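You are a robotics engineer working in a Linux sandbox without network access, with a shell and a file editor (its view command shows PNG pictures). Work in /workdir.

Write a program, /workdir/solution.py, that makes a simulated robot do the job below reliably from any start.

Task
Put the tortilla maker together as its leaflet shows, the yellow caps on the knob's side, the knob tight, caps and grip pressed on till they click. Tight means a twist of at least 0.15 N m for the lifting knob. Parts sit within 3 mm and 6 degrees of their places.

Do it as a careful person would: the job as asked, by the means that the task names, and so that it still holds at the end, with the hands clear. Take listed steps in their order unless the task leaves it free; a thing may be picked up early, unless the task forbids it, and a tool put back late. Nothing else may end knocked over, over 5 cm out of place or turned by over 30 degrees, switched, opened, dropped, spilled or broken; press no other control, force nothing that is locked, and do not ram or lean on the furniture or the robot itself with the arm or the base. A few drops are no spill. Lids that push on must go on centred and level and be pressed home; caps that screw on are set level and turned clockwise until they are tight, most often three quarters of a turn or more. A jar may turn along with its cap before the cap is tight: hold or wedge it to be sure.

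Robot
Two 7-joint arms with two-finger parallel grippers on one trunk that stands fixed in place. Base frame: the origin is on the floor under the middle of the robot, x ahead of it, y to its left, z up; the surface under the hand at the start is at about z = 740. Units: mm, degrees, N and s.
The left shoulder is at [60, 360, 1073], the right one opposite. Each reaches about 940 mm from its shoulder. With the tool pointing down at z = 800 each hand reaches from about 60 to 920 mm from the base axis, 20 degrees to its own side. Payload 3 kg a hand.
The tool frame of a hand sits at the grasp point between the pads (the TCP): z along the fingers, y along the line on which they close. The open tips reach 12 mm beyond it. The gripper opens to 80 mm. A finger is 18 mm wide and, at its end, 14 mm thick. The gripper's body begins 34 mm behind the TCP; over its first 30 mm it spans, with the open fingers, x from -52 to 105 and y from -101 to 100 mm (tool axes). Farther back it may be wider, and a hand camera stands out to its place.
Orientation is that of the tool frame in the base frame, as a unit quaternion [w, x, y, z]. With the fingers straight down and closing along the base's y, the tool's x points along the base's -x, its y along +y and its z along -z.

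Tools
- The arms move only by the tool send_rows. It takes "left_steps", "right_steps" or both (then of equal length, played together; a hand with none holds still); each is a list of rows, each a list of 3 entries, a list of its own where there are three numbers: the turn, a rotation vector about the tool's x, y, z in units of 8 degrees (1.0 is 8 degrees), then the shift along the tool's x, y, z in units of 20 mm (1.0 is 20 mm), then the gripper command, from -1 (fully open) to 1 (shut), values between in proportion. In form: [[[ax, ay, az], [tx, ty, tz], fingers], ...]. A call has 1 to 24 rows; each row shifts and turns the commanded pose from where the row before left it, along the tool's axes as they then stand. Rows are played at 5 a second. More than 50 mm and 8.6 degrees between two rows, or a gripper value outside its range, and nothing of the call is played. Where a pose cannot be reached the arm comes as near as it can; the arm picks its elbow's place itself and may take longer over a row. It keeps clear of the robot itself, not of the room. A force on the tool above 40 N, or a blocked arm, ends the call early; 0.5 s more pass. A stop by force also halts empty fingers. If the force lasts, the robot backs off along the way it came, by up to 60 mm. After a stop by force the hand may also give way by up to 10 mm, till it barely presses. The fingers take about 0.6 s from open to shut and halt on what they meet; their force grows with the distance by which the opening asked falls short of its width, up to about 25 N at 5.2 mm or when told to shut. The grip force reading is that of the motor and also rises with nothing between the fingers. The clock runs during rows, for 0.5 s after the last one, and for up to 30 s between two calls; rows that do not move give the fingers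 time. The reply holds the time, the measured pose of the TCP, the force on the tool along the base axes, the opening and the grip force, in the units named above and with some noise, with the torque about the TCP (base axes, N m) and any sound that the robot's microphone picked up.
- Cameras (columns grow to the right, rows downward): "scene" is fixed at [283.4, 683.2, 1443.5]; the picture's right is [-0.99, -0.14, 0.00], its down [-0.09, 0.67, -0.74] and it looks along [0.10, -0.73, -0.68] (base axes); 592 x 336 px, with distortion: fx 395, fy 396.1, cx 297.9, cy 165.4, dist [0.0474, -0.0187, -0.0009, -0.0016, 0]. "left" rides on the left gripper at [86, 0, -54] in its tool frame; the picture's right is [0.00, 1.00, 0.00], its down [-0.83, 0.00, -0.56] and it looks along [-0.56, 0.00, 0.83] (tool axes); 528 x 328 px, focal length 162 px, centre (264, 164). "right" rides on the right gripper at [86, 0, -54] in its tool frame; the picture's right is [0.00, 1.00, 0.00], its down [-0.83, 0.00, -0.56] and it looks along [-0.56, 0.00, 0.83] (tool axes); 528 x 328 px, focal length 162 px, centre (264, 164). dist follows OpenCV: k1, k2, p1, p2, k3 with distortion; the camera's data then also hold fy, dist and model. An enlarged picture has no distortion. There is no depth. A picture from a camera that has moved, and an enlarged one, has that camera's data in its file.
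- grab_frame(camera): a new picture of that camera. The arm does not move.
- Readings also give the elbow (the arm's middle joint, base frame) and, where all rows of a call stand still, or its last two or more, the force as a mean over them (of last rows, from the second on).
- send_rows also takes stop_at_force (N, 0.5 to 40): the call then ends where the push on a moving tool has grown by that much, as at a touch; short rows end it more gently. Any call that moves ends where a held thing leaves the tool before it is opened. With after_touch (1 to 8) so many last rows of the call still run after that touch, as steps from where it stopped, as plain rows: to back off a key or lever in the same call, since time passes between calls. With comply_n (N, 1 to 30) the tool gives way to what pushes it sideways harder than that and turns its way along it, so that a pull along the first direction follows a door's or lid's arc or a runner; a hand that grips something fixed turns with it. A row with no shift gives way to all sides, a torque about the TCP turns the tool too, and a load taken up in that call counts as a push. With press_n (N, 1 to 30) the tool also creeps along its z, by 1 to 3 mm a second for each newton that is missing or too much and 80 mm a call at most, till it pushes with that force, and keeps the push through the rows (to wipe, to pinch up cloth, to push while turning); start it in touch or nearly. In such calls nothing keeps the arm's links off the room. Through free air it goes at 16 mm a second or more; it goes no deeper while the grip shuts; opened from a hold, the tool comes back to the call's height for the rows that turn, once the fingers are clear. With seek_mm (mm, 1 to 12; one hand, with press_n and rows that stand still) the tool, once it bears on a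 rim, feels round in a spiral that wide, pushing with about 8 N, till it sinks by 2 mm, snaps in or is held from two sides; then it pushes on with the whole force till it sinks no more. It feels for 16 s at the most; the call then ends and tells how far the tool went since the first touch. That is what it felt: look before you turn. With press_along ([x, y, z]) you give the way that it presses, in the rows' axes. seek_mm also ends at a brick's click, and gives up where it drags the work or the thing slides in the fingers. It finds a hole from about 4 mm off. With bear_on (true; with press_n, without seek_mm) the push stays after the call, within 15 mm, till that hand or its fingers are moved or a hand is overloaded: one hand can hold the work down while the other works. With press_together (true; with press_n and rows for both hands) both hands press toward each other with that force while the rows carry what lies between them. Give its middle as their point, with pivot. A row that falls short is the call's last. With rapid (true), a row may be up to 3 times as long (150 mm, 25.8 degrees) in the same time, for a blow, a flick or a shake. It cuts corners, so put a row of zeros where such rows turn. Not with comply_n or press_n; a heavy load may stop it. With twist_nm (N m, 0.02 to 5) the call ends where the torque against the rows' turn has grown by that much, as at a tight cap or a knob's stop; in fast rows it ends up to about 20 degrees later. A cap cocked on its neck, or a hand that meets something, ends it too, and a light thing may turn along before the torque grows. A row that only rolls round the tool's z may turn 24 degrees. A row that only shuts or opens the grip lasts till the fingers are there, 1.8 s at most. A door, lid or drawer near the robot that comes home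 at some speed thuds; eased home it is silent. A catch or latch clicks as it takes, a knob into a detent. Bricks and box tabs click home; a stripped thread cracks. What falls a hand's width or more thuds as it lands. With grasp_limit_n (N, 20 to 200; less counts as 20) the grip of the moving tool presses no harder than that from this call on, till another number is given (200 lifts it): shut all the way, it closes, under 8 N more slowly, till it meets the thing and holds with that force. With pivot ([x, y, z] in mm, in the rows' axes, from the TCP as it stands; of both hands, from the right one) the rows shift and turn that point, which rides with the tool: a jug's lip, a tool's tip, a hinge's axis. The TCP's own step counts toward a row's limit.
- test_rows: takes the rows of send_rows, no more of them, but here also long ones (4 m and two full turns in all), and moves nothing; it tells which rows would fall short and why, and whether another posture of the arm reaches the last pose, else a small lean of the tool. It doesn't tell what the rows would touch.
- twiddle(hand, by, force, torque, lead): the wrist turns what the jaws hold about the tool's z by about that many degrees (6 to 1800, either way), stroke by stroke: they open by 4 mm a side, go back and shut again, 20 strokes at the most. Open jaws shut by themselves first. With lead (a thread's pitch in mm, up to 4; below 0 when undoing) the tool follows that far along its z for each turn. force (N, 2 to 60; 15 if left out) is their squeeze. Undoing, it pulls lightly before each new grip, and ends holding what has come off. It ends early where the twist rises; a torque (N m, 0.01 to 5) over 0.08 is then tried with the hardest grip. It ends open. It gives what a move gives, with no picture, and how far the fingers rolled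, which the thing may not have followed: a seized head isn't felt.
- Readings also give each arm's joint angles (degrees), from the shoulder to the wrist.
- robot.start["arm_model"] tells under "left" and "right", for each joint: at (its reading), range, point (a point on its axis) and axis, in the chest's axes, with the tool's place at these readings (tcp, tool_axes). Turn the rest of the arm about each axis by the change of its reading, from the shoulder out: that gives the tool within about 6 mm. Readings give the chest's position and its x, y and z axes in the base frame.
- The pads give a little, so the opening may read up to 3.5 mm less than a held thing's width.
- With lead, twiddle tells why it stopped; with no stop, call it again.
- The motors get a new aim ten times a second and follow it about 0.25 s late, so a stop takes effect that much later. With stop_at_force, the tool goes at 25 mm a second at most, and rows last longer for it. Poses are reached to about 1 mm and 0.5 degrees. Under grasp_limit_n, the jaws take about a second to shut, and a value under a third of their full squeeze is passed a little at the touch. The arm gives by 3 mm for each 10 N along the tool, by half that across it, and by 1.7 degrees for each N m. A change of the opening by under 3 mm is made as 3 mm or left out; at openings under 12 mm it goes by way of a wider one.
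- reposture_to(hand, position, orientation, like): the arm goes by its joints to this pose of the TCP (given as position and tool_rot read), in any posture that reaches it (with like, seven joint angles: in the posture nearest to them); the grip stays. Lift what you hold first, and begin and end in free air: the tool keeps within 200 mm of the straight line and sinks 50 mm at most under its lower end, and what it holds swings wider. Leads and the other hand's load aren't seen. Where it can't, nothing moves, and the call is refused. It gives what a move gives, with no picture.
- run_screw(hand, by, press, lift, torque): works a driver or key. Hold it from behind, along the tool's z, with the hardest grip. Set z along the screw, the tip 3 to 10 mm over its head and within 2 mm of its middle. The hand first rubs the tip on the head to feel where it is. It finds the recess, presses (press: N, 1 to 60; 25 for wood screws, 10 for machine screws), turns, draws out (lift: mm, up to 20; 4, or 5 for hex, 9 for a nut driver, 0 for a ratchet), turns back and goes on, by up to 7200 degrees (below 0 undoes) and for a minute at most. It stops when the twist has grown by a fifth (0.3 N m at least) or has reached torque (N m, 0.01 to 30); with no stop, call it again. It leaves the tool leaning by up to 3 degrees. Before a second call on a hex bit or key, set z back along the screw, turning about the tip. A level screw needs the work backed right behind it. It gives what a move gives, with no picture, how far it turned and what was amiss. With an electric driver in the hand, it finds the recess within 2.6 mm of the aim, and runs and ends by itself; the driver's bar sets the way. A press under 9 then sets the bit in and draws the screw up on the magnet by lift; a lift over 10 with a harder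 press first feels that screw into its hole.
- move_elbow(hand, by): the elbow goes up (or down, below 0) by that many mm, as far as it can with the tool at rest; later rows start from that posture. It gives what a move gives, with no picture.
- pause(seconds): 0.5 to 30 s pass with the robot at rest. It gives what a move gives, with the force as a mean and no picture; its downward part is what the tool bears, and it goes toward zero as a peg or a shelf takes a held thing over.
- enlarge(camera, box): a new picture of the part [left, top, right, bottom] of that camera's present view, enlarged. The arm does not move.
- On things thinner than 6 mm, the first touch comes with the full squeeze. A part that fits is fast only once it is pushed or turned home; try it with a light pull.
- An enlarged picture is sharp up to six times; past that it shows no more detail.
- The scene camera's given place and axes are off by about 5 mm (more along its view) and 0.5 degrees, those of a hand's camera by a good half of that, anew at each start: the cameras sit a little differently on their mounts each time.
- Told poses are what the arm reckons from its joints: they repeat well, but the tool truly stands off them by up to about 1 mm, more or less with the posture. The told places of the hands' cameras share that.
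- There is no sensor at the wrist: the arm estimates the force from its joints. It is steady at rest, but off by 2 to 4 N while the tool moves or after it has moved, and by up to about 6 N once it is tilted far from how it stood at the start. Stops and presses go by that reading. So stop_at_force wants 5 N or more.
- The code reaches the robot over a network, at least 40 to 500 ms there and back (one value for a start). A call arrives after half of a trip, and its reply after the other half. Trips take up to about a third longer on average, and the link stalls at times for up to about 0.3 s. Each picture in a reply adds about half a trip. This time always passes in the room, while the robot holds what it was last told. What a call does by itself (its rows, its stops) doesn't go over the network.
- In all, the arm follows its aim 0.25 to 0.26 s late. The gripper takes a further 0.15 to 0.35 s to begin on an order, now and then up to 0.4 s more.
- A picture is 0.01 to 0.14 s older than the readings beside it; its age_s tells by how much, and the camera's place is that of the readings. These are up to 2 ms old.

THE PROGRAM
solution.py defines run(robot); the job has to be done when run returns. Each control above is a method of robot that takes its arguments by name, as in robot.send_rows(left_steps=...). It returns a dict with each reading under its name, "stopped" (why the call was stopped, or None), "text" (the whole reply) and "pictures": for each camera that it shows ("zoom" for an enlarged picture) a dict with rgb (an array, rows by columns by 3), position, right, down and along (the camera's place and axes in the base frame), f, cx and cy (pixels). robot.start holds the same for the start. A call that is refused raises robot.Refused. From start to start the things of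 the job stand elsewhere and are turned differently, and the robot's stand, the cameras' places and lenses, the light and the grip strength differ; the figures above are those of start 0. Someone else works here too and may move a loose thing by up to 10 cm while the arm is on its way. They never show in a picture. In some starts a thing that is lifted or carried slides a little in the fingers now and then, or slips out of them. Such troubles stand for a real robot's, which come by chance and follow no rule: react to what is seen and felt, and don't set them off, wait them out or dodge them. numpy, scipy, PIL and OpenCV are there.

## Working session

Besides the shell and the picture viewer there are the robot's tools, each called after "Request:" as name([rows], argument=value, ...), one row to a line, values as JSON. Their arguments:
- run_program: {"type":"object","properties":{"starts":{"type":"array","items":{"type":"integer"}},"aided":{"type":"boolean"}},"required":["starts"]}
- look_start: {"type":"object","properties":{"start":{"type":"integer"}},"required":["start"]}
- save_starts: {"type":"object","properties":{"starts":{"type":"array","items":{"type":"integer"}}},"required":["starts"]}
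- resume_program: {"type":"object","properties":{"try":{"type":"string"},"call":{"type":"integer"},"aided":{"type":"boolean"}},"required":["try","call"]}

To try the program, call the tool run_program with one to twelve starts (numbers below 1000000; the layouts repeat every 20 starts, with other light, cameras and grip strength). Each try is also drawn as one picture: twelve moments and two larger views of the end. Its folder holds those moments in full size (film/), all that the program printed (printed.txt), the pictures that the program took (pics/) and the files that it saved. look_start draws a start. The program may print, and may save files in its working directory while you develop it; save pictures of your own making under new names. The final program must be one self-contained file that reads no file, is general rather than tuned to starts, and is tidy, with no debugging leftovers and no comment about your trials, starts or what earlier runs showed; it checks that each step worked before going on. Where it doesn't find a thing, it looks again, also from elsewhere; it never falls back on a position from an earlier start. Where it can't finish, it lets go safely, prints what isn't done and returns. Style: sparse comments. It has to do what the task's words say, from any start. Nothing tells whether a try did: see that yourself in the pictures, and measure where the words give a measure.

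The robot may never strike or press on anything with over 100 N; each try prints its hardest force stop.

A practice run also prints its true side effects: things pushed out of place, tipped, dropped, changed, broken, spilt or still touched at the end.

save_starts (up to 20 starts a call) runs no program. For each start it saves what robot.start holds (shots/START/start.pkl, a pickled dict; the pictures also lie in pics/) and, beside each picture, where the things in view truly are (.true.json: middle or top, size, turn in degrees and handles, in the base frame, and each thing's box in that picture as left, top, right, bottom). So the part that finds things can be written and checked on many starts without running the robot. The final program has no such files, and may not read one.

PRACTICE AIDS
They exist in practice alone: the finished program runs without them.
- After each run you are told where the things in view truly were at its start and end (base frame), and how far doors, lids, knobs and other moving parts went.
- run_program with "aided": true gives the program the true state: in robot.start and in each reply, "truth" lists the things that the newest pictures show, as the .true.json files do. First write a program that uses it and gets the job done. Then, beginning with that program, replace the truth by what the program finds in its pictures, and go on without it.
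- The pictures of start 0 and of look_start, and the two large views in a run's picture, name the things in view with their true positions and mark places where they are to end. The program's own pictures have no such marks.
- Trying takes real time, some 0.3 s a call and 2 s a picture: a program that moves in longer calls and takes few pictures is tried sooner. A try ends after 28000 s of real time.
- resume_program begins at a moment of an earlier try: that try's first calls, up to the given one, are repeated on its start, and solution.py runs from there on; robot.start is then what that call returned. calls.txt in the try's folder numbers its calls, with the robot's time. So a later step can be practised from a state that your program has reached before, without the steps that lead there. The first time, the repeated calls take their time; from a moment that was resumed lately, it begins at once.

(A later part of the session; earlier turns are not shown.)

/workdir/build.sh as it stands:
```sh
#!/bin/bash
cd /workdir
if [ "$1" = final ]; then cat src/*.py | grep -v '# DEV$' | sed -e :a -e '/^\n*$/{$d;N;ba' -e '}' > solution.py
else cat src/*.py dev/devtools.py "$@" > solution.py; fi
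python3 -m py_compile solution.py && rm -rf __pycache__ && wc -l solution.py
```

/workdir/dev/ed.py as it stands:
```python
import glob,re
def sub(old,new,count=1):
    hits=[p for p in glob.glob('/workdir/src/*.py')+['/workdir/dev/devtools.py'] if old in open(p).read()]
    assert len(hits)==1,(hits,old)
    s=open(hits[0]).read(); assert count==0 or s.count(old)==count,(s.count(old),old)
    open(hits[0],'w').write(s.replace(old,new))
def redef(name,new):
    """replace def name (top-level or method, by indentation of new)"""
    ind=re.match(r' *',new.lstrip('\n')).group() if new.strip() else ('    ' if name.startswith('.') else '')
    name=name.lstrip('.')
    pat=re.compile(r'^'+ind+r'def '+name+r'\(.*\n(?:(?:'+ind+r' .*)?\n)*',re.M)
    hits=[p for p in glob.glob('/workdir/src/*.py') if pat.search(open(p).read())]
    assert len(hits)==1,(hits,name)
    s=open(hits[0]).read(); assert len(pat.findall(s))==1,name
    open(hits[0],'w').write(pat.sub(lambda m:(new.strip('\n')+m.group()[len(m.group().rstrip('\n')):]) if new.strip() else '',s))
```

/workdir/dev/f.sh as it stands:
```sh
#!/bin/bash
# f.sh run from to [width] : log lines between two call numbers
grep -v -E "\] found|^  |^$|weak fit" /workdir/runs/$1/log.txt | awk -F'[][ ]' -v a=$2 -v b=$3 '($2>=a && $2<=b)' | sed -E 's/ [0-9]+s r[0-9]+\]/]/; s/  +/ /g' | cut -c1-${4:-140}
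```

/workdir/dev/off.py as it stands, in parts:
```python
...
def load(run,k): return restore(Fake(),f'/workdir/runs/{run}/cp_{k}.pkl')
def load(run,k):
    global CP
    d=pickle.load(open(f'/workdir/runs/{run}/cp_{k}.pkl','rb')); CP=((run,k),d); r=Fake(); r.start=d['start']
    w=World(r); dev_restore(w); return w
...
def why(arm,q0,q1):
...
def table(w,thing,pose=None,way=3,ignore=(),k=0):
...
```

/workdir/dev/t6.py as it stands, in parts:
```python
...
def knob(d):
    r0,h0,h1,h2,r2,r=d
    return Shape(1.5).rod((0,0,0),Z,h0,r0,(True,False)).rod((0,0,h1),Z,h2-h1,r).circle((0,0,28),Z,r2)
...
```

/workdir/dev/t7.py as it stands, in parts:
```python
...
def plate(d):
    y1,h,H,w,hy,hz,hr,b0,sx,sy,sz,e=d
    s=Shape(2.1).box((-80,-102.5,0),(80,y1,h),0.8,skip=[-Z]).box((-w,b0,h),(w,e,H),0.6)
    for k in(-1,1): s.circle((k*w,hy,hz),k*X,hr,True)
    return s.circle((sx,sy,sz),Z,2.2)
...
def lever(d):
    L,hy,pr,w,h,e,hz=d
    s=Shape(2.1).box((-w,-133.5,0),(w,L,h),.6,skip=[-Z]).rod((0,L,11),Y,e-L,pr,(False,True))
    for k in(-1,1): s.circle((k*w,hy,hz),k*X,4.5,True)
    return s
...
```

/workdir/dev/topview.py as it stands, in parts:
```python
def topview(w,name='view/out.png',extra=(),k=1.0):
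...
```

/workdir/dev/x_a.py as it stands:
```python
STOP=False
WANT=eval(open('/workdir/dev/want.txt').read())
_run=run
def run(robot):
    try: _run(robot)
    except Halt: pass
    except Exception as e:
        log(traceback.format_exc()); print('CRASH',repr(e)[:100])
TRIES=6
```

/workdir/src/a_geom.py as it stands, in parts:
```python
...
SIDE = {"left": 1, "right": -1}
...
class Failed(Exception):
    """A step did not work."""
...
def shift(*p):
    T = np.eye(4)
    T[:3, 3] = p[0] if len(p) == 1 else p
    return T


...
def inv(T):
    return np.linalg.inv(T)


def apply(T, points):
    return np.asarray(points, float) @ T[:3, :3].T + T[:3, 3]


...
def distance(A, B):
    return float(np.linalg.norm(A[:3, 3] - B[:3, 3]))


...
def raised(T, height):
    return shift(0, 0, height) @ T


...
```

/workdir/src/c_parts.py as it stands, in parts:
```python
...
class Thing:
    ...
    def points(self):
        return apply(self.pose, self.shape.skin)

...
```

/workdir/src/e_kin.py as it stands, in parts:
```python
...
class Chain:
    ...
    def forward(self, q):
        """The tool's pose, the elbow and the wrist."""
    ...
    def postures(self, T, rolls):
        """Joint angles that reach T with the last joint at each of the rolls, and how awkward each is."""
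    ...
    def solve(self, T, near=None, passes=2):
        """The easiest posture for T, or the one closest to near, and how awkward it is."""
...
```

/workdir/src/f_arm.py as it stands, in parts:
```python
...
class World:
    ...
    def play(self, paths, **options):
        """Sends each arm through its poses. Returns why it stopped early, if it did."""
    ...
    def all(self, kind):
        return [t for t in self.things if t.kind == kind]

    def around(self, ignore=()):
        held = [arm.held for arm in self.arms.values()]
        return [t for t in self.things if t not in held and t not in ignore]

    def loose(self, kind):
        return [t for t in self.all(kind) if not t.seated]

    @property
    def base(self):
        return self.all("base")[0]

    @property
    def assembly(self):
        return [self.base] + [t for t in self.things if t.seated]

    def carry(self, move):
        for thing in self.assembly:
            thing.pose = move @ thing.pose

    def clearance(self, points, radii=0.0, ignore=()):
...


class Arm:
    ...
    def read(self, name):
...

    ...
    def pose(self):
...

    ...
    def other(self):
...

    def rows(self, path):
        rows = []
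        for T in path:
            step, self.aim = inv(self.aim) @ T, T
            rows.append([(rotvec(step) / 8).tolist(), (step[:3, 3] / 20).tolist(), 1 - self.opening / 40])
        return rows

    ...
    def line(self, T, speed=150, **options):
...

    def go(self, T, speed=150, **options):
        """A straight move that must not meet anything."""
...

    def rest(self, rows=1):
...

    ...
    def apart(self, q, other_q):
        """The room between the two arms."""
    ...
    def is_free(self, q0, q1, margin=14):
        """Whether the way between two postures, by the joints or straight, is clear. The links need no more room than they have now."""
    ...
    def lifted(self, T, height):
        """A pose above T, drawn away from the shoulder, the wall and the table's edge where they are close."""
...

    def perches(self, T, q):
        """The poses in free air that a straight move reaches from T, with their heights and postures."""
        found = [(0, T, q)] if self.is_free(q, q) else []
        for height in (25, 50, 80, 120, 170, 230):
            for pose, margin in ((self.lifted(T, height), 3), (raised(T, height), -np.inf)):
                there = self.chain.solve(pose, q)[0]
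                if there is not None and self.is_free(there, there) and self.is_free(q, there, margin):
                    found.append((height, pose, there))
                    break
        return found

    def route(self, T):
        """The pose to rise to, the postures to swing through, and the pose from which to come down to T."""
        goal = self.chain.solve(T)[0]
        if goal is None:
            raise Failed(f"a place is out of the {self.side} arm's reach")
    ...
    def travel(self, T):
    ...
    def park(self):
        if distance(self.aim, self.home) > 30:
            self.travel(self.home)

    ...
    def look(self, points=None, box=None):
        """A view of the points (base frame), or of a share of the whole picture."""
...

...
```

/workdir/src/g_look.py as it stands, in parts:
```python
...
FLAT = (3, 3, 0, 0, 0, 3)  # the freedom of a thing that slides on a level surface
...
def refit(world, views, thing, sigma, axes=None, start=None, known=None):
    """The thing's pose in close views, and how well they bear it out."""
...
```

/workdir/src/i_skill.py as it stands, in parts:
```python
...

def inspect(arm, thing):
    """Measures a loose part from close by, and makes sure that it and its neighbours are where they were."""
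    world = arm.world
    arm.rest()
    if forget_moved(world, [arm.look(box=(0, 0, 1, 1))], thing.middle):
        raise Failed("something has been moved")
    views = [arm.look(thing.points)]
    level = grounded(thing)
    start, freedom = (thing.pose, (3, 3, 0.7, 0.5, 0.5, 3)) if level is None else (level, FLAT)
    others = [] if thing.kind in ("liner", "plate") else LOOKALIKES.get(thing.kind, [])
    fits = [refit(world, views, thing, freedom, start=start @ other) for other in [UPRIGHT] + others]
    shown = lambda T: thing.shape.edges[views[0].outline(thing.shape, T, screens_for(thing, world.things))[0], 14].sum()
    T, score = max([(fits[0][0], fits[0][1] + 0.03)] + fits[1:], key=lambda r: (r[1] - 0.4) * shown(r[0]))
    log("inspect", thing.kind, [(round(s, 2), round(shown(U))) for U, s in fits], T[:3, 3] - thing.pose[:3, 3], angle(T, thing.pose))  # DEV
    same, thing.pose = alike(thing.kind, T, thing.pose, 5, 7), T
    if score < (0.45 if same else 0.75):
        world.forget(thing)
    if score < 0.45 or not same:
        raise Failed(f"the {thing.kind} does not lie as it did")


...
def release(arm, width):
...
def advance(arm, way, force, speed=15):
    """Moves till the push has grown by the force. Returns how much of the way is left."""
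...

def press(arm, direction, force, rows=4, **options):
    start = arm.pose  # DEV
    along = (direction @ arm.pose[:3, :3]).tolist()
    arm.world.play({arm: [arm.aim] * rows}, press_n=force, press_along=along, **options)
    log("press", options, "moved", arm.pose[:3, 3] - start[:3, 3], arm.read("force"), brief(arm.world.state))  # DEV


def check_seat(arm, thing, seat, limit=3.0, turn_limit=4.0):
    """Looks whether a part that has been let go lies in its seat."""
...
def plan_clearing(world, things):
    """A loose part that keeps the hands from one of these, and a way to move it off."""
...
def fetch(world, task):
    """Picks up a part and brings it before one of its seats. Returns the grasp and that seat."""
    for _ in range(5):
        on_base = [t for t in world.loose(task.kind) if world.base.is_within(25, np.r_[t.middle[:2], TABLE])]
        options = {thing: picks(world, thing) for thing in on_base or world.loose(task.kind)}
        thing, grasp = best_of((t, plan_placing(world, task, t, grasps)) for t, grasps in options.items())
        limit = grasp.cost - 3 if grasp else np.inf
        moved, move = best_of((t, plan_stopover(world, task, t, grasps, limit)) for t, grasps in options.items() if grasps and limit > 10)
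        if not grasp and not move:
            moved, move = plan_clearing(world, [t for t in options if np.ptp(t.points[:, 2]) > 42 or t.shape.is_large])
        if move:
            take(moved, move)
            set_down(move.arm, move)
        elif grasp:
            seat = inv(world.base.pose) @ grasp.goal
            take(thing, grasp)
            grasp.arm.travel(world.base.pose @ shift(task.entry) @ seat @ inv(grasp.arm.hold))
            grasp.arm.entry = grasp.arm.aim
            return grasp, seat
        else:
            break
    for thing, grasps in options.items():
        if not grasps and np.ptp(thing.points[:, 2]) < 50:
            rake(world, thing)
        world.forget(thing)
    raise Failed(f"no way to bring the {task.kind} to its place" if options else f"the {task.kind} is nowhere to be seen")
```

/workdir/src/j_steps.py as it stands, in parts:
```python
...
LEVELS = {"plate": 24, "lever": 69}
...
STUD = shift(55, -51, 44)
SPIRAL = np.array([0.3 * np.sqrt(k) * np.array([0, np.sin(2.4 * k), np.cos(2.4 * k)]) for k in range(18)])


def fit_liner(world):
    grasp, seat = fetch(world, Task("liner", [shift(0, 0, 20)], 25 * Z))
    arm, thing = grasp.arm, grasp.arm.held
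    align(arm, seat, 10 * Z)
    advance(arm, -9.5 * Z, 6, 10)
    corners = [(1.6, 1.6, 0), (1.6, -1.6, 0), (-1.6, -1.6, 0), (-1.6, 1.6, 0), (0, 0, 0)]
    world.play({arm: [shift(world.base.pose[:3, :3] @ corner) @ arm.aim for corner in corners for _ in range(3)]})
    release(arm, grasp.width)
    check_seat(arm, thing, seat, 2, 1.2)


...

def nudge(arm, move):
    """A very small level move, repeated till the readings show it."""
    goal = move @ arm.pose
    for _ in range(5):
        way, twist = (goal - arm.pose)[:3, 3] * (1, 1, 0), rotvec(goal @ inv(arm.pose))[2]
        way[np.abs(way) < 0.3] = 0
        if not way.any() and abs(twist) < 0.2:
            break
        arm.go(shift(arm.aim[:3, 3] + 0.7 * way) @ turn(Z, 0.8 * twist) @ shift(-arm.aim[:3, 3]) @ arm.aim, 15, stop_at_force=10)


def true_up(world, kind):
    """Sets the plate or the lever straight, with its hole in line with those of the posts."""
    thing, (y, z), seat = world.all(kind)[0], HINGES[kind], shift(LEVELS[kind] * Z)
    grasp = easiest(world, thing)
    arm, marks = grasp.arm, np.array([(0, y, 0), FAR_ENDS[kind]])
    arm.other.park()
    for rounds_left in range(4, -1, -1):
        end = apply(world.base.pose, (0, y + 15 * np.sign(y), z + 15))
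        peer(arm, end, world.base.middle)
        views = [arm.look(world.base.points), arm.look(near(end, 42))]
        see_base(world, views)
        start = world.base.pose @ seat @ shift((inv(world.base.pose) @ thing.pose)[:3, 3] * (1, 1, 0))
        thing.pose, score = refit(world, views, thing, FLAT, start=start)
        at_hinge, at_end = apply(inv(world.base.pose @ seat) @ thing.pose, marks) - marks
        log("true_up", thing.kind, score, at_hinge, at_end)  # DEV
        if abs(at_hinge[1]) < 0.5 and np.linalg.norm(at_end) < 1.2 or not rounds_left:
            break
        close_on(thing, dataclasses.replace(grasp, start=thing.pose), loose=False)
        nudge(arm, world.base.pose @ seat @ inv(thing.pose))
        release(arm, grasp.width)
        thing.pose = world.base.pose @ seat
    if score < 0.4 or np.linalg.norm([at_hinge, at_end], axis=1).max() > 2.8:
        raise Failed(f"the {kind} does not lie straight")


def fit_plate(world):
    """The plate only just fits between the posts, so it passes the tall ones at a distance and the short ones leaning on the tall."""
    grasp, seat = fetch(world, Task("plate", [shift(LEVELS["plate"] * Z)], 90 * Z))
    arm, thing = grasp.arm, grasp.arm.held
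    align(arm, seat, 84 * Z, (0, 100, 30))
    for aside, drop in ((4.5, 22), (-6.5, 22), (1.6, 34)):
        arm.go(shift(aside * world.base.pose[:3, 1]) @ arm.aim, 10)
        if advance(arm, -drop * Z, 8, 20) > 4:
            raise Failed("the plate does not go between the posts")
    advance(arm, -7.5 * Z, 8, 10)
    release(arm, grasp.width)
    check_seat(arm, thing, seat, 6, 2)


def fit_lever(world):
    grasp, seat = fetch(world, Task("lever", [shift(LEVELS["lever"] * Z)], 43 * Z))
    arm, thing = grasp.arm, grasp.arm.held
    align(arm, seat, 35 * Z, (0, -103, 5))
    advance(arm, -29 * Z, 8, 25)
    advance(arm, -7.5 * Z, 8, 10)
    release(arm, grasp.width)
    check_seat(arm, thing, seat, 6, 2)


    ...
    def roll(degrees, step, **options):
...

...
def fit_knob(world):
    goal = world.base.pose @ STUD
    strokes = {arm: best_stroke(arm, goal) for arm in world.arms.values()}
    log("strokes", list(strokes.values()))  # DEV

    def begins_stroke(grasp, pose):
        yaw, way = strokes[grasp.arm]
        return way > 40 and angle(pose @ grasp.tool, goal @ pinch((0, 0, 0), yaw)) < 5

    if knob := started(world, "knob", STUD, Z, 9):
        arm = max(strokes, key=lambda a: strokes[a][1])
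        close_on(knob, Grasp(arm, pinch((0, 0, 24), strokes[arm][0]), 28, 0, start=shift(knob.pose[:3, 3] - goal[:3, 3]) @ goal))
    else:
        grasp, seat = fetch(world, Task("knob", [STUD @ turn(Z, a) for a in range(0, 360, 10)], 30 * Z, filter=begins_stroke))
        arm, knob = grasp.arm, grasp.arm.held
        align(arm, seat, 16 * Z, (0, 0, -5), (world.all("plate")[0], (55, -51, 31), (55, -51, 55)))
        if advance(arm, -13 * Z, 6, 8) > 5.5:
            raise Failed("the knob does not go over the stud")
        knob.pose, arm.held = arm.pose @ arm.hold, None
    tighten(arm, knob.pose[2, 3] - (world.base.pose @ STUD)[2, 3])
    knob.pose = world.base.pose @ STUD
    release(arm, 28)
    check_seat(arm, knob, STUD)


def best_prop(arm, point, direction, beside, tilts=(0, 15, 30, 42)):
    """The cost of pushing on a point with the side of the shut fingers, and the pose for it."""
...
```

```bash
cd /workdir && dev/f.sh 037_start67 440 660 | grep -E "advance.*-(34|22)\.|align"; grep -A22 "^#367 " runs/037_start67/raw.txt | cut -c1-400 | grep -v right_; dev/f.sh 037_start77 120 145 200; grep -A20 "^#13[678] " runs/037_start77/raw.txt | grep -E "^#|right_(pos|force|joint)|stopp" | cut -c1-300; ls runs/037_start77/fit_0586* runs/037_start77/fit_0721*
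```

```text
[452] align plate daim [ 0.53 0.43 -6.17] 0.18 hold [ 2.53 0.07 36.18] base [635.57 -81.84 738.83] [ -0.1 -0.14 -82.1 ]
[457] align plate daim [-0.06 0.31 0.02] 0.15 hold [ 2.54 -0.04 36.16] base [635.49 -81.62 738.87] [ -0.08 -0.12 -81.98]
[460] advance [ -0. -0. -22.] moved [ 0.1 0.2 -22.6] left -0.60 [ 1.1 -0.3 -4.1] False
[462] advance [ -0. -0. -22.] moved [ 0.1 0.1 -21.9] left 0.10 [ 1. -0.6 -3.7] False
[464] advance [ -0. -0. -34.] moved [ -1.4 -1. -23.4] left 10.60 [-2.5 -0.3 -2. ] True
[549] align plate daim [ 0.7 0.59 -6.32] 0.26 hold [ 3.11 0.1 37.15] base [635.75 -81.69 738.83] [ -0.09 -0.11 -82. ]
[554] align plate daim [-0.05 0.41 -0.03] 0.30 hold [ 3.11 0.03 37.16] base [635.7 -81.29 738.79] [ -0.06 -0.09 -81.72]
[557] advance [ -0. -0. -22.] moved [ 0.3 0.1 -22.1] left -0.10 [ 0.8 -1.1 -4. ] False
[559] advance [ -0. -0. -22.] moved [ 0.1 -0.7 -21.4] left 0.60 [-0.2 0. -3.5] False
[561] advance [ -0. -0. -34.] moved [ -1.2 -0.7 -23.8] left 10.20 [-2. -1.5 -1.9] True
[646] align plate daim [ 1.48 0.33 -6.57] 0.35 hold [ 2.94 0.09 36.64] base [636.09 -81.8 738.59] [ -0.09 -0.11 -82.02]
[651] align plate daim [-0.17 0.39 -0. ] 0.18 hold [ 2.85 0.06 36.56] base [636.03 -81.38 738.66] [ -0.07 -0.11 -81.86]
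[654] advance [ -0. -0. -22.] moved [ 0.2 -0.3 -21.9] left 0.10 [ 2. -2. -3.3] False
[656] advance [ -0. -0. -22.] moved [ 0.2 -0.3 -22.1] left -0.10 [ 1.5 -0.3 -3.1] False
[658] advance [ -0. -0. -34.] moved [ -1.3 -0.6 -25.4] left 8.60 [ 0.9 -1.2 -4.3] True
#367 send_rows {'stop_at_force': 8}
clock: 454.2
left_position: [636.7, -81.4, 815.4]
left_tool_rot: [0.001, -0.072, 0.997, 0.0]
left_force: [-3.2, -0.6, -0.2]
left_wrist_torque: [0.06, -0.37, 0.05]
left_finger_gap: 29.9
left_grasp_force: 25.2
left_joint angles: [37.5, 49.9, -0.1, 81.3, 0.0, 48.7, 45.7]
left_elbow: [293.9, 179.9, 1212.9]
left joints allow a turn about the tool's z of: [280.0, -90.0]
chest position: [-0.1, -0.0, 1073.0]
chest axes: [[1.0, 0.0, 0.0], [0.0, 1.0, 0.0], [0.0, 0.0, 1.0]]
stopped in row 9 (left hand): the force on the tool changed by as much as was asked; the commanded pose now lies on the row's line, as far along as the tool got
#368 send_rows {}
[120] inspect liner [(0.99, 207)] [-0.22 0.13 0.18] 0.25
[122] advance [ 0. -0. -25.] moved [ -0.3 -0.2 -24.7] left 0.30 [ 0.7 1.3 -0.5] False
[123] closed 7.20 31.5 [ 0.7 1.4 -1.7]
[131] align liner daim [ 0.14 -1.01 -16.09] 0.57 hold [ 0.42 94.4 16.8 ] base [396.63 -76.68 739.17] [ 0.16 -0.03 -94.81]
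[135] align liner daim [ 0.22 0.35 -0.1 ] 0.16 hold [ 0.39 94.47 16.88] base [396.7 -76.3 738.94] [ 0.03 -0.05 -94.76]
[137] advance [-0. -0. -9.5] moved [ 0.2 0.8 -8.8] left 0.70 [0.3 0.7 0. ] False
[138] > send_rows stopped in row 9 (right hand): the force on the tool passed its limit at 40 N (the readings are from after the stop); is now the 
[144] check liner 0.99 [-1.13 -0.88 0.19] [ 0.08 0.02 -0.03]
[144] CHECKPOINT 2
[144] take short post right [578.69 -72.44 772.5 ] 1.35 [127.28 127.28 -0. ]
#136 send_rows {'stop_at_force': 10}
right_position: [389.5, -171.0, 784.7]
right_force: [0.2, 0.2, -1.6]
right_joint angles: [29.6, 13.8, 0.4, 158.1, 1.3, 7.8, 33.5]
#137 send_rows {'stop_at_force': 6}
right_position: [389.7, -170.2, 775.9]
right_force: [0.3, 0.7, 0.0]
right_joint angles: [28.3, 15.8, 1.6, 157.6, 2.0, 6.4, 32.2]
#138 send_rows {}
right_position: [387.9, -170.3, 776.1]
right_force: [1.3, 0.4, -2.0]
right_joint angles: [29.0, 15.7, 1.2, 157.8, 1.9, 6.3, 32.8]
runs/037_start77/fit_0586_110_base.jpg
runs/037_start77/fit_0586_111_knob.jpg
runs/037_start77/fit_0721_114_base.jpg
runs/037_start77/fit_0721_115_knob.jpg
```

```bash
cd /workdir && for d in runs/03[67]_*; do echo -n "${d:14} "; grep -E "check liner|advance.* -9\.5\]" $d/log.txt | sed -E 's/.*(moved \[[^]]*\]).*/\1/; s/.*check liner//; s/  +/ /g' | tr '\n' ' '; echo; done; python3 - <<'E'
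import cv2,numpy as np,glob
a=[cv2.imread(f) for f in ['runs/037_start77/fit_0586_111_knob.jpg',sorted(glob.glob('runs/037_start67/fit_0113*liner*'))[0]]]
print([x.shape for x in a])
b=cv2.imread(sorted(glob.glob('runs/037_start67/fit_0113*base*'))[0])
cv2.imwrite('view/out.png',np.vstack([a[0],np.hstack([a[1],b[:,:528]])]))
E
```

```text
43 moved [-0.2 -0.5 -9. ]  0.98 [-0.1 0.25 0.18] [0.05 0.01 0.12] 
50 moved [-0.1 0.2 -9.9]  0.98 [-0.25 -0.65 0.22] [-0.03 -0.05 0.19] 
51 
53 moved [-0.1 0.5 -9.6]  0.99 [0.3 0.11 0.61] [-0.12 -0.17 0.33] 
54 moved [-0.3 0.1 -5.2]  0.98 [-0.46 0.07 0.35] [0.17 0.06 0.35] 
55 moved [ 0.5 0.1 -4.4]  0.87 [-0.55 0.25 0.72] [-0.25 0.16 -0.13] 
56 moved [ 0.2 0. -9.1]  0.98 [-0.65 -0.8 0.27] [ 0.03 -0.13 0.03] 
57 moved [ 0. -0.1 -5. ]  0.94 [0.21 0.39 0.75] [-0.27 0.51 0.3 ] 
58 moved [ 0.5 0.4 -8.8]  1.00 [-0.59 -0. 0.51] [ 0.09 -0.04 -0.27] 
59 moved [ 0.4 -0.1 -8.5]  0.99 [-0.06 -0.42 0.23] [-0.02 0.01 0.28] 
60 moved [ 0.9 -0.3 -9.3]  0.99 [ 0.06 -0.26 0.21] [-0.01 -0.02 0.05] moved [-0.2 0.1 -9.5] 
61 moved [ 0.4 -0.3 -9.1]  0.99 [0.24 0.44 0.78] [-0.07 -0.29 0.03] 
62 moved [ 0.1 -0.6 -4.4]  0.90 [-0.16 0.28 0.75] [-0.29 0.38 0.11] 
65 moved [-0.1 0.3 -9.9]  1.00 [-0.26 -0.12 0.64] [-0.14 -0.12 0.14] 
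66 moved [-0.3 0.4 -9.6]  0.99 [ 0.05 -0.14 0.52] [-0.12 0. 0.02] 
67 moved [ 0.8 0.3 -4.8]  0.96 [-1.09 0.55 2.83] [ 0.16 -1.64 0.01] moved [ 0.2 0.1 -4.4]  0.99 [-0.68 0.18 0.18] [0.15 0.13 0.16] 
68 moved [-0.1 -0.3 -5.1]  0.91 [-0.19 0.24 1.05] [-0.37 -0.02 0.22] 
71 moved [ 0. 0.1 -4.1]  0.99 [-0.49 0.98 3.55] [ 1.82 -0.8 0.32] moved [ 0.5 0.2 -8.1]  0.99 [-0.44 -0.05 0.33] [-0.08 -0.1 0.21] moved [ 0. -0.4 -9.5] 
72 moved [-0.1 -0.3 -5.1]  0.95 [0.04 0.3 0.69] [-0.26 0.51 0.32] 
77 moved [ 0.2 0.8 -8.8]  0.99 [-1.13 -0.88 0.19] [ 0.08 0.02 -0.03] 
[(328, 1056, 3), (328, 528, 3)]
```

View /workdir/view/out.png

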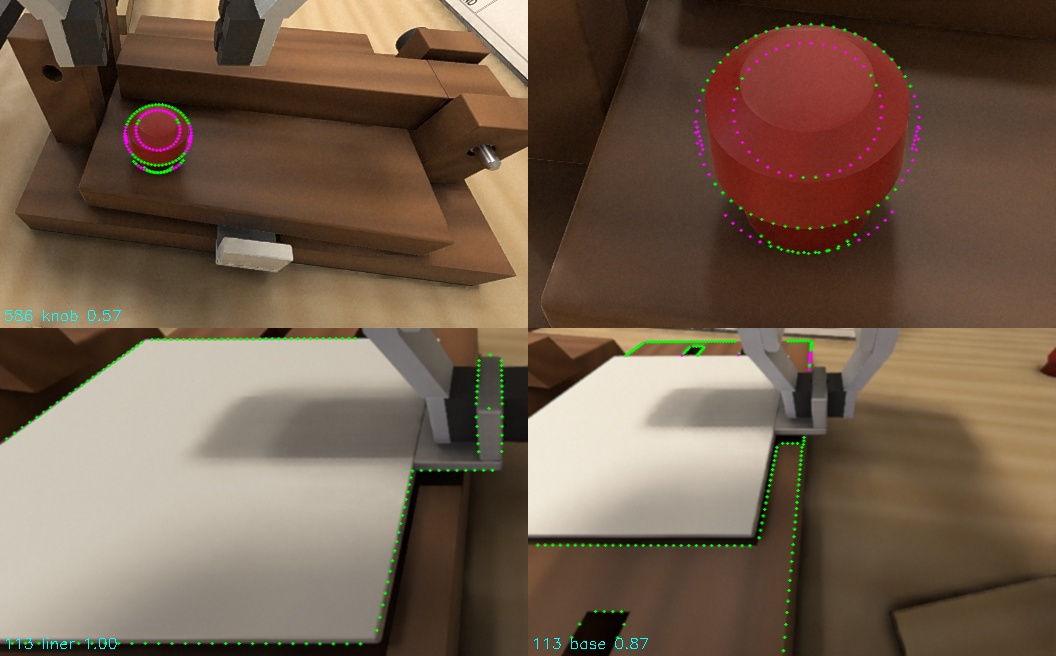

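```bash
cd /workdir && cat > /tmp/a.py <<'E'
exec(open('dev/off.py').read())
np.set_printoptions(precision=0,suppress=True,linewidth=200)
for run,k in (('036_start55','f847'),('037_start68','f834'),('037_start68','f912')):
    w=load(run,k); a=w.arms['left']; lever=w.all('lever')[0]
    d=w.base.pose[:3,1]
    cost,T=best_prop(a,apply(lever.pose,(0,-118,11)),d,a.other.read('joint angles')); T=shift(-12*d)@T
    q=a.chain.solve(T)[0]; q0=a.read('joint angles')
    print(run,cost,T[:3,3],T[:3,:3].T.round(2).tolist(),q,why(a,q,q),a.apart(q,a.other.read('joint angles')),[p[0] for p in a.perches(T,q)],a.other.read('joint angles'))
    for h,_,b in a.perches(T,q)[:1]:
      for x,y in ((-30,150),(-100,150),(-100,0),(0,250)):
        t=a.chain.solve(shift(x,y,0)@a.chain.forward(b)[0],b)[0]; print(x,y,t,why(a,q0,t),why(a,t,b))
    for off in ((0,0,25),(0,0,50),(-25,0,0),(-50,0,0),(-25,25,25),(0,50,0),(-50,50,50)):
        t=a.chain.solve(shift(off)@T,q)[0]; print('  ',off,why(a,t,t),why(a,q0,t))
E
python3 /tmp/a.py; dev/f.sh 037_start66 205 335; cat > /tmp/b.py <<'E'
exec(open('dev/off.py').read())
w=load('037_start66',4); t=w.loose('short post')[0]; print(t.pose)
for k in range(3): table(w,t,k=k)
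print([(o.kind,round(o.clearance(t.points))) for o in w.things if o.clearance(t.points)<40])
topview(w)
E
python3 /tmp/b.py; cat dev/topview.py | head -5
```

```text
036_start55 6.612311376991782 [497. -96. 825.] [[0.96, 0.17, 0.22], [0.04, -0.87, 0.5], [0.28, -0.47, -0.84]] [  30.   36.    9.  125.  -34.  -13. -102.] {('hand', 'lever'): 12, ('hand', 'tall post'): 12} 40.0 [50] [  16.   70.    4.   44.    9.   64. -169.]
-30 150 [ -11.   23.   33.  144.  -47.  -13. -107.] {} {'arm': 11}
-100 150 [   9.   14.   18.  156.  -39.  -22. -108.] {} {}
-100 0 [  39.   22.    7.  139.  -21.  -14. -107.] {} {}
0 250 [ -46.   30.   54.  147.  -47.   -6. -126.] {} {('hand', 'tall post'): 14, 'arm': 9}
   (0, 0, 25) {('hand', 'lever'): 12, ('hand', 'tall post'): 12} {('hand', 'lever'): 12, ('hand', 'tall post'): 7}
   (0, 0, 50) {} {'arm': 14}
   (-25, 0, 0) {} {('hand', 'tall post'): 2, ('hand', 'lever'): 11, ('hand', 'pin'): 13}
   (-50, 0, 0) {} {('hand', 'tall post'): 13}
   (-25, 25, 25) {} {}
   (0, 50, 0) {('hand', 'tall post'): 10} {('hand', 'pin'): 5, ('hand', 'tall post'): 10}
   (-50, 50, 50) {} {}
037_start68 12.300501009813765 [514. -79. 821.] [[0.74, 0.18, 0.65], [0.01, -0.97, 0.26], [0.67, -0.19, -0.72]] [  81.   46.  -25.  121.   51.  -21. -159.] {('hand', 'lever'): 11, ('hand', 'tall post'): 11} 33.23042444201883 [50] [  17.   62.    3.   63.    7.   37. -166.]
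-30 150 [  32.   13.    1.  137. -136.   17.   -8.] {} {'arm': 13}
-100 150 [  58.    6.  -19.  147. -133.   20.   -4.] {} {'arm': 8}
-100 0 [ 111.   40.  -43.  134.   63.  -15. -158.] {} {}
0 250 [ 117.  -45. -105.  147. -138.   37.  -51.] {} {'arm': -52}
   (0, 0, 25) {('hand', 'lever'): 11, ('hand', 'tall post'): 11} {'arm': -3, ('hand', 'tall post'): 4, ('hand', 'lever'): 9}
   (0, 0, 50) {} {'arm': -2}
   (-25, 0, 0) {} {'arm': -1, ('hand', 'lever'): 8, ('hand', 'tall post'): 4}
   (-50, 0, 0) {} {'arm': 7, ('hand', 'tall post'): 13}
   (-25, 25, 25) {} {'arm': 7}
   (0, 50, 0) {('hand', 'tall post'): 11} {('hand', 'pin'): 4, ('hand', 'tall post'): 5}
   (-50, 50, 50) {} {}
037_start68 12.081357010596975 [515. -80. 821.] [[0.74, 0.01, 0.67], [0.01, -1.0, 0.0], [0.67, 0.01, -0.74]] [ 60.  34. -15. 115. -84.  23. -53.] {('hand', 'lever'): 11, ('hand', 'tall post'): 11} 29.068367228165442 [] [  14.   67.    6.   56.   21.   38. -177.]
   (0, 0, 25) {('hand', 'lever'): 13, ('hand', 'tall post'): 11} {'arm': -1, ('hand', 'tall post'): 11, ('hand', 'lever'): 13}
   (0, 0, 50) {'arm': 14} {'arm': -4}
   (-25, 0, 0) {} {'arm': 8, ('hand', 'tall post'): 9}
   (-50, 0, 0) {} {'arm': 8}
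   (-25, 25, 25) {} {}
   (0, 50, 0) {('hand', 'tall post'): 11} {('hand', 'pin'): 8, ('hand', 'tall post'): 9}
   (-50, 50, 50) {} {}
[208] > reposture_to stopped (right hand): the held thing left the tool; is now the measured one
[208] FAILED Failed('the liner slipped out of the fingers') 
[208] CHECKPOINT f208
[211] FAILED Failed('the right arm did not arrive (None)') 
[211] CHECKPOINT f211
[266] follow_base 0.77 0.08 0.01
[266] take liner right [ 661.49 -355.8 750.35] 2.86 [127.28 127.28 -0. ]
[271] inspect liner [(0.76, 207)] [-0.27 -0.13 0. ] 0.00
[273] advance [ 0. -0. -25.] moved [ -0.4 -0.2 -24.6] left 0.40 [-0.3 0.9 3.4] False
[274] closed 6.60 38.0 [-0.2 0.9 3.4]
[282] align liner daim [ -0.24 -0.96 -16.32] 0.14 hold [ 0.04 -93.67 18.32] base [508.86 -61.11 738.08] [-0.12 0.1 89.28]
[286] align liner daim [ 0.35 -0. 0.07] 0.13 hold [ 0.01 -93.59 18.3 ] base [509.08 -60.94 738.09] [ 0.07 0.05 89.25]
[288] advance [-0. -0. -9.5] moved [-0.3 0.4 -9.6] left -0.10 [-0.3 0.5 1.6] False
[295] check liner 0.99 [ 0.05 -0.14 0.52] [-0.12 0. 0.02]
[295] CHECKPOINT 2
[295] take short post left [428.93 328.11 772.5 ] 1.74 [127.28 127.28 -0. ]
[301] inspect short post [(0.94, 117), (0.35, 141)] [ 0.79 -0.18 0. ] 1.13
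[303] advance [ 0. -0. -25.] moved [ -0.3 0. -25.6] left -0.60 [0. 2.1 0.9] False
[304] closed 20.00 37.2 [-0.1 2.1 0.8]
[314] align short post daim [ -0.57 0.35 -15.21] 0.17 hold [-0.24 -0.02 57.39] base [509.34 -62.09 738.99] [-0.06 -0. 89.14]
[319] align short post daim [ 0.58 0.14 -0.2 ] 0.01 hold [ 0.39 -0.01 57.14] base [509.29 -61.95 739.04] [-0.06 -0.01 89.13]
[321] > send_rows stopped in row 12 (left hand): the force on the tool changed by as much as was asked; now lies on the row's line, as far a
[321] advance [ -0. -0. -23.] moved [ -0.1 0.1 -20. ] left 3.00 [-0.3 2. -0.4] True
[327] check short post 0.98 [0.32 0.2 0.28] [-0.63 -0.12 0.39]
[327] CHECKPOINT 3
[327] CHECKPOINT 4
[327] rake short post [500.23 247.97 769.5 ] [ -7.5 -12.99 0. ] 0.59 7.65 left 1.15
[331] > send_rows stopped in row 11 (left hand): the force on the tool changed by as much as was asked; now lies on the row's line, as far a
[331] advance [ -0. -0. -24.] moved [ 0.6 0.2 -18.1] left 5.90 [ 0. 2.1 -0.1] True
[333] FAILED Failed('no way to bring the short post to its place') 
[333] CHECKPOINT f333
[[ -0.07   0.     1.   467.31]
 [  1.     0.     0.07 245.7 ]
 [ -0.     1.    -0.   754.5 ]
 [  0.     0.     0.     1.  ]]
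  l 90 30:fing-plate-6 45:fing-plate-4 60:fing-plate-3 75:fing-plate0 90:fing-lever-10
  l 270 -90:fing-lever-10 -75:fing-plate0 -60:fing-plate-3 -45:fing-plate-4 -30:fing-plate-6
  r 90 30:ik 45:ik 60:ik 75:ik 90:fing-lever-10
  r 270 -90:fing-lever-10 -75:ik -60:ik -45:ik -30:ik
  l 90 30:fing-plate-3 45:fing-lever-10 60:fing-lever-11 75:fing-lever-11 90:fing-lever-10
  l 270 -90:fing-lever-10 -75:fing-lever-11 -60:fing-lever-11 -45:fing-lever-10 -30:fing-plate-3
  r 90 30:ik 45:ik 60:ik 75:fing-lever-11 90:fing-lever-10
  r 270 -90:fing-lever-10 -75:fing-lever-11 -60:ik -45:ik -30:ik
  l 90 30:fing-lever-11 45:fing-lever-10 60:fing-lever-11 75:fing-lever-11 90:fing-lever-10
  l 270 -90:fing-lever-10 -75:fing-lever-11 -60:fing-lever-11 -45:fing-lever-10 -30:fing-lever-11
  r 90 30:ik 45:ik 60:ik 75:fing-lever-11 90:fing-lever-10
  r 270 -90:fing-lever-10 -75:fing-lever-11 -60:ik -45:ik -30:ik
[('plate', 3), ('lever', 1), ('holder', 15), ('short post', 0)]
def topview(w,name='view/out.png',extra=(),k=1.0):
    im=np.full((int(1000*k),int(1300*k),3),255,np.uint8)
    px=lambda p:np.c_[(600-p[:,1])*k,(1150-p[:,0])*k].round().astype(np.int32)
    (x0,y0),(x1,y1)=w.area
    cv2.polylines(im,[px(np.array([(x0,y0),(x1,y0),(x1,y1),(x0,y1)]))],True,(0,0,0))
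```

```bash
cd /workdir && cat > /tmp/e.py <<'E'
from ed import *
redef('perches','''
    def perches(self, T, q):
        """The poses in free air that a straight move reaches from T, with their distances and postures."""
        def reached(pose, margin):
            there = self.chain.solve(pose, q)[0]
            free = there is not None and self.is_free(there, there) and self.is_free(q, there, margin)
            return [(distance(pose, T), pose, there)] if free else []

        found = [(0, T, q)] if self.is_free(q, q) else []
        for height in (25, 50, 80, 120, 170, 230):
            found += reached(self.lifted(T, height), 3) or reached(raised(T, height), -np.inf)
        for x, size in itertools.product((-1, 1), (25, 50)) if not self.other.is_parked else ():
            found += reached(shift(x * size, SIDE[self.side] * size, size) @ T, 3)
        return found
''')
sub('''        if distance(self.aim, self.home) > 30:
            self.travel(self.home)''','''        if not self.is_parked:
            self.travel(self.home)''')
sub('''    def rows(self, path):''','''    @property
    def is_parked(self):
        return distance(self.aim, self.home) < 30

    def rows(self, path):''')
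sub("plan_clearing(world, [t for t in options if np.ptp(t.points[:, 2]) > 42 or t.shape.is_large])","plan_clearing(world, options)")
sub('''def press(arm, direction''','''def lower(arm, drop, force):
    """Lowers the held part, trying a little aside where it catches."""
    goal = raised(arm.aim, -drop)
    for aside in 1.4 * np.roll(SPIRAL[:14], -1, axis=1):
        height = arm.aim[2, 3] - goal[2, 3]
        if aside.any():
            arm.line(shift(aside + height * Z) @ goal, 10)
        if advance(arm, -height * Z, force, 20 if height > 15 else 10) < 2.7:
            return
    raise Failed(f"the {arm.held.kind} does not go down into its place")


def press(arm, direction''')
sub('''SPIRAL = np.array([0.3 * np.sqrt(k) * np.array([0, np.sin(2.4 * k), np.cos(2.4 * k)]) for k in range(18)])
''','')
sub('''def inspect(arm, thing):''','''SPIRAL = np.array([0.3 * np.sqrt(k) * np.array([0, np.sin(2.4 * k), np.cos(2.4 * k)]) for k in range(18)])


def inspect(arm, thing):''')
sub('''    advance(arm, -9.5 * Z, 6, 10)
    corners = [(1.6, 1.6, 0), (1.6, -1.6, 0), (-1.6, -1.6, 0), (-1.6, 1.6, 0), (0, 0, 0)]
    world.play({arm: [shift(world.base.pose[:3, :3] @ corner) @ arm.aim for corner in corners for _ in range(3)]})
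''','''    lower(arm, 9.5, 6)
    centre = arm.aim
    for corner in 1.4 * np.array([(1, 1, 0), (1, -1, 0), (-1, -1, 0), (-1, 1, 0), (0, 0, 0)]):  # its far edge may lie on the rim unfelt
        arm.line(shift(world.base.pose[:3, :3] @ corner) @ centre, 5, stop_at_force=10)
''')
sub('''((4.5, 22), (-6.5, 22), (1.6, 34)):
        arm.go(shift(aside * world.base.pose[:3, 1]) @ arm.aim, 10)
        if advance(arm, -drop * Z, 8, 20) > 4:
            raise Failed("the plate does not go between the posts")
    advance(arm, -7.5 * Z, 8, 10)''','''((4.5, 22), (-6.5, 22), (1.6, 34)):
        arm.go(shift(aside * world.base.pose[:3, 1]) @ arm.aim, 10)
        lower(arm, drop, 8)
    advance(arm, -9 * Z, 8, 10)''')
sub('''    advance(arm, -29 * Z, 8, 25)
    advance(arm, -7.5 * Z, 8, 10)''','''    lower(arm, 29, 8)
    advance(arm, -9 * Z, 8, 10)''')
sub('''    knob.pose = world.base.pose @ STUD
    release(arm, 28)
    check_seat(arm, knob, STUD)
''','''    knob.pose = goal
    release(arm, 28)
    arm.rest()
    plate.pose = refit(world, [arm.look(plate.points)], plate, FLAT)[0]
    knob.pose = plate.pose @ raised(STUD, -LEVELS["plate"])
    check_seat(arm, knob, inv(world.base.pose) @ knob.pose, 3.5, 6)
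    knob.pose = world.base.pose @ STUD
''')
sub('''    goal = world.base.pose @ STUD
    strokes''','''    goal, plate = world.base.pose @ STUD, world.all("plate")[0]
    strokes''')
sub('(world.all("plate")[0], (55, -51, 31), (55, -51, 55))','(plate, (55, -51, 31), (55, -51, 55))')
E
PYTHONPATH=dev python3 /tmp/e.py; dev/f.sh 037_start62 690 830 | grep -v "feed.*False"; echo; dev/f.sh 037_start60 880 1010; dev/f.sh 037_start77 586 730 | head -20; dev/f.sh 037_start72 415 500 | head; dev/f.sh 037_start62 260 330 | head -8
```

```text
[696] anchor [0.66 0.03 0. ]
[696] align pin daim [ 0.2 -7.35 -0.55] 0.08 hold [ 5.18 -0.01 6.26] base [634.99 -52.92 739.16] [ 0. 0. -89.94]
[701] anchor [0.11 0.02 0. ]
[701] align pin daim [ 0.32 -0.77 -0.15] 0.17 hold [5.41 0.02 6.13] base [635.37 -53.48 739.16] [ 0. 0. -89.93]
[738] check pin 0.97 [-2.83 -0.53 1.28] [-0.04 0.16 -0.3 ]
[738] FAILED Failed('the pin is not in its place') 
[738] CHECKPOINT f738
[791] follow_base 0.64 0.54 0.03
[791] take pin left [531.86 -47.95 820.44] 6.39 [ 0. 180. 0.]
[794] advance [ -0.02 0.07 -25. ] moved [ -0.5 0.1 -25.1] left -0.10 [-0.6 -0.3 0.4] False
[795] closed 16.70 26.0 [-0.3 -0.1 0.3]
[803] check pin 0.98 [-1.38 -0.08 0.73] [-0.17 -0.47 0.27]
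[803] CHECKPOINT 14
[803] take cap right [ 552.85 -348.26 754.5 ] 6.47 [-179.32 0. 15.69]
[809] inspect cap [(1.0, 92), (0.92, 102)] [ 0.04 0.51 -0.05] 0.70
[811] advance [ 0.18 4.34 -24.62] moved [ 0.6 4.2 -23.9] left 0.73 [-0.2 -0.5 3.1] False
[812] closed 17.20 26.0 [-0.7 -0.7 4.3]
[822] advance [ 0.03 -13. -0. ] moved [ 0. -13. -0.8] left 0.00 [-0.7 1.1 -0.2] False
[826] anchor [ 0.25 -0.19 0. ]
[826] align cap daim [-0.5 10.16 -0.11] 0.35 hold [-12.47 -0.03 11.55] base [634.51 -52.11 739.16] [ 0. 0. -89.51]

[882] CHECKPOINT 17
[886] true_up lever 0.84 [0.3 0.58 0. ] [2.97 0.56 0. ]
[886] take lever right [471.12 -66.02 819.12] 2.85 [127.28 127.28 -0. ]
[890] advance [ -0. 0. -25.] moved [ 0.1 0.3 -24.9] left 0.10 [-0.6 1. -0.1] False
[891] closed 30.00 37.3 [-0.8 1.5 -0.2]
[903] true_up lever 0.95 [0.36 1.91 0. ] [2.27 1.9 0. ]
[903] take lever right [472.42 -65.73 819.12] 2.85 [127.28 127.28 -0. ]
[906] advance [ -0. 0. -25.] moved [ 0.1 0.2 -25.6] left -0.60 [-0.6 0.3 -0.6] False
[907] closed 30.00 36.7 [-0.6 0.6 -0.6]
[919] true_up lever 0.92 [-0.19 0.63 0. ] [0.68 0.63 0. ]
[919] take lever right [471.11 -64.82 819.12] 2.85 [127.28 127.28 -0. ]
[922] advance [ -0. 0. -25.] moved [ 0.4 0.1 -24.2] left 0.80 [ 0.2 1. -0.8] False
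[923] closed 30.00 36.7 [ 0.1 1.3 -1. ]
[935] true_up lever 0.94 [ 0.36 -0.05 0. ] [ 2.27 -0.06 0. ]
[935] take lever right [470.38 -66. 819.12] 2.85 [127.28 127.28 -0. ]
[938] advance [ -0. 0. -25.] moved [ -0.3 -0.7 -24.8] left 0.20 [0.2 0.9 0.4] False
[939] closed 30.00 37.0 [0.1 0.4 1.2]
[947] true_up lever 0.84 [ 0.78 -0.25 0. ] [ 3.06 -0.26 0. ]
[947] FAILED Failed('the lever does not lie straight') 
[947] CHECKPOINT f947
[1000] follow_base 0.74 0.47 0.05
[1004] true_up lever 0.92 [ 1. -0.32 0. ] [ 1.15 -0.32 0. ]
[586] check knob 0.57 [3.7 1.07 7.5 ] [-1.95 14.44 -0.59]
[586] FAILED Failed('the knob is not in its place') 
[586] CHECKPOINT f586
[641] follow_base 0.66 1.07 0.01
[641] strokes [(290, 110), (290, 110)]
[641] take knob left [ 341.36 -131.34 802.42] 0 [103.24 147.45 -0. ]
[645] inspect knob [(0.96, 120)] [ 0.56 3.44 -7.1 ] 1.85
[645] FAILED Failed('the knob does not lie as it did') 
[645] CHECKPOINT f645
[698] follow_base 0.63 0.05 0.00
[698] strokes [(290, 110), (290, 110)]
[698] take knob left [ 341.75 -124.89 795.71] 0 [103.24 147.45 -0. ]
[702] inspect knob [(0.97, 121)] [-0.24 -0.12 -0. ] 1.70
[704] advance [ 0.04 -0. -25. ] moved [ -0.4 0. -24.8] left 0.20 [-3.3 0.2 1.1] False
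[705] closed 27.20 31.6 [-3.1 0.4 1.2]
[715] twist 0.00 0.79 [0. 0.16 0.29] 0.20 0.00
[721] check knob 0.94 [-2.98 0.68 0.7 ] [ 0.12 -0.04 -1.09]
[721] FAILED Failed('the knob is not in its place') 
[721] CHECKPOINT f721
[417] > send_rows stopped in row 4 (right hand): the force on the tool changed by as much as was asked; now lies on the row's line, as far a
[417] advance [-0. -0. -7.5] moved [ 0.2 -0.1 -3. ] left 4.50 [1. 0.4 0.7] True
[420] take knob right [653.53 56.61 755.05] 3.92 [ 0. 180. 0.]
[424] inspect knob [(0.65, 120)] [-1.42 -4.54 2.45] 3.25
[424] FAILED Failed('the knob does not lie as it did') 
[424] CHECKPOINT f424
[477] follow_base 0.86 0.64 0.25
[477] strokes [(110, 110), (110, 110)]
[477] take knob right [651.81 55.67 751.5 ] 3.95 [ 0. 180. 0.]
[481] inspect knob [(0.95, 120)] [-0.12 -0.68 0. ] 0.01
[260] check tall post 0.96 [-0.19 0.26 -0.47] [ 0.59 -0.11 0.02]
[260] CHECKPOINT 7
[260] CHECKPOINT 8
[260] take plate left [735.61 154.29 762. ] 1.72 [127.28 127.28 -0. ]
[266] inspect plate [(0.18, 304)] [-2.97 -0.27 0. ] 0.86
[266] FAILED Failed('the plate does not lie as it did') 
[266] CHECKPOINT f266
[319] follow_base 0.84 0.81 0.06
```

```bash
cd /workdir && cat > /tmp/e.py <<'E'
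from ed import *
sub('''def nudge(arm, move):
    """A very small level move, repeated till the readings show it."""
    goal = move @ arm.pose
''','''def nudge(arm, goal):
    """A very small level move, repeated till the readings show it."""
''')
sub('''        nudge(arm, world.base.pose @ seat @ inv(thing.pose))''','''        along = (inv(thing.pose) @ arm.pose - grasp.tool)[1, 3]  # across, the fingers have centred the part
        nudge(arm, world.base.pose @ seat @ shift(along * Y) @ grasp.tool)''')
E
PYTHONPATH=dev python3 /tmp/e.py; ./build.sh dev/x_a.py
```

```text
2313 solution.py
```

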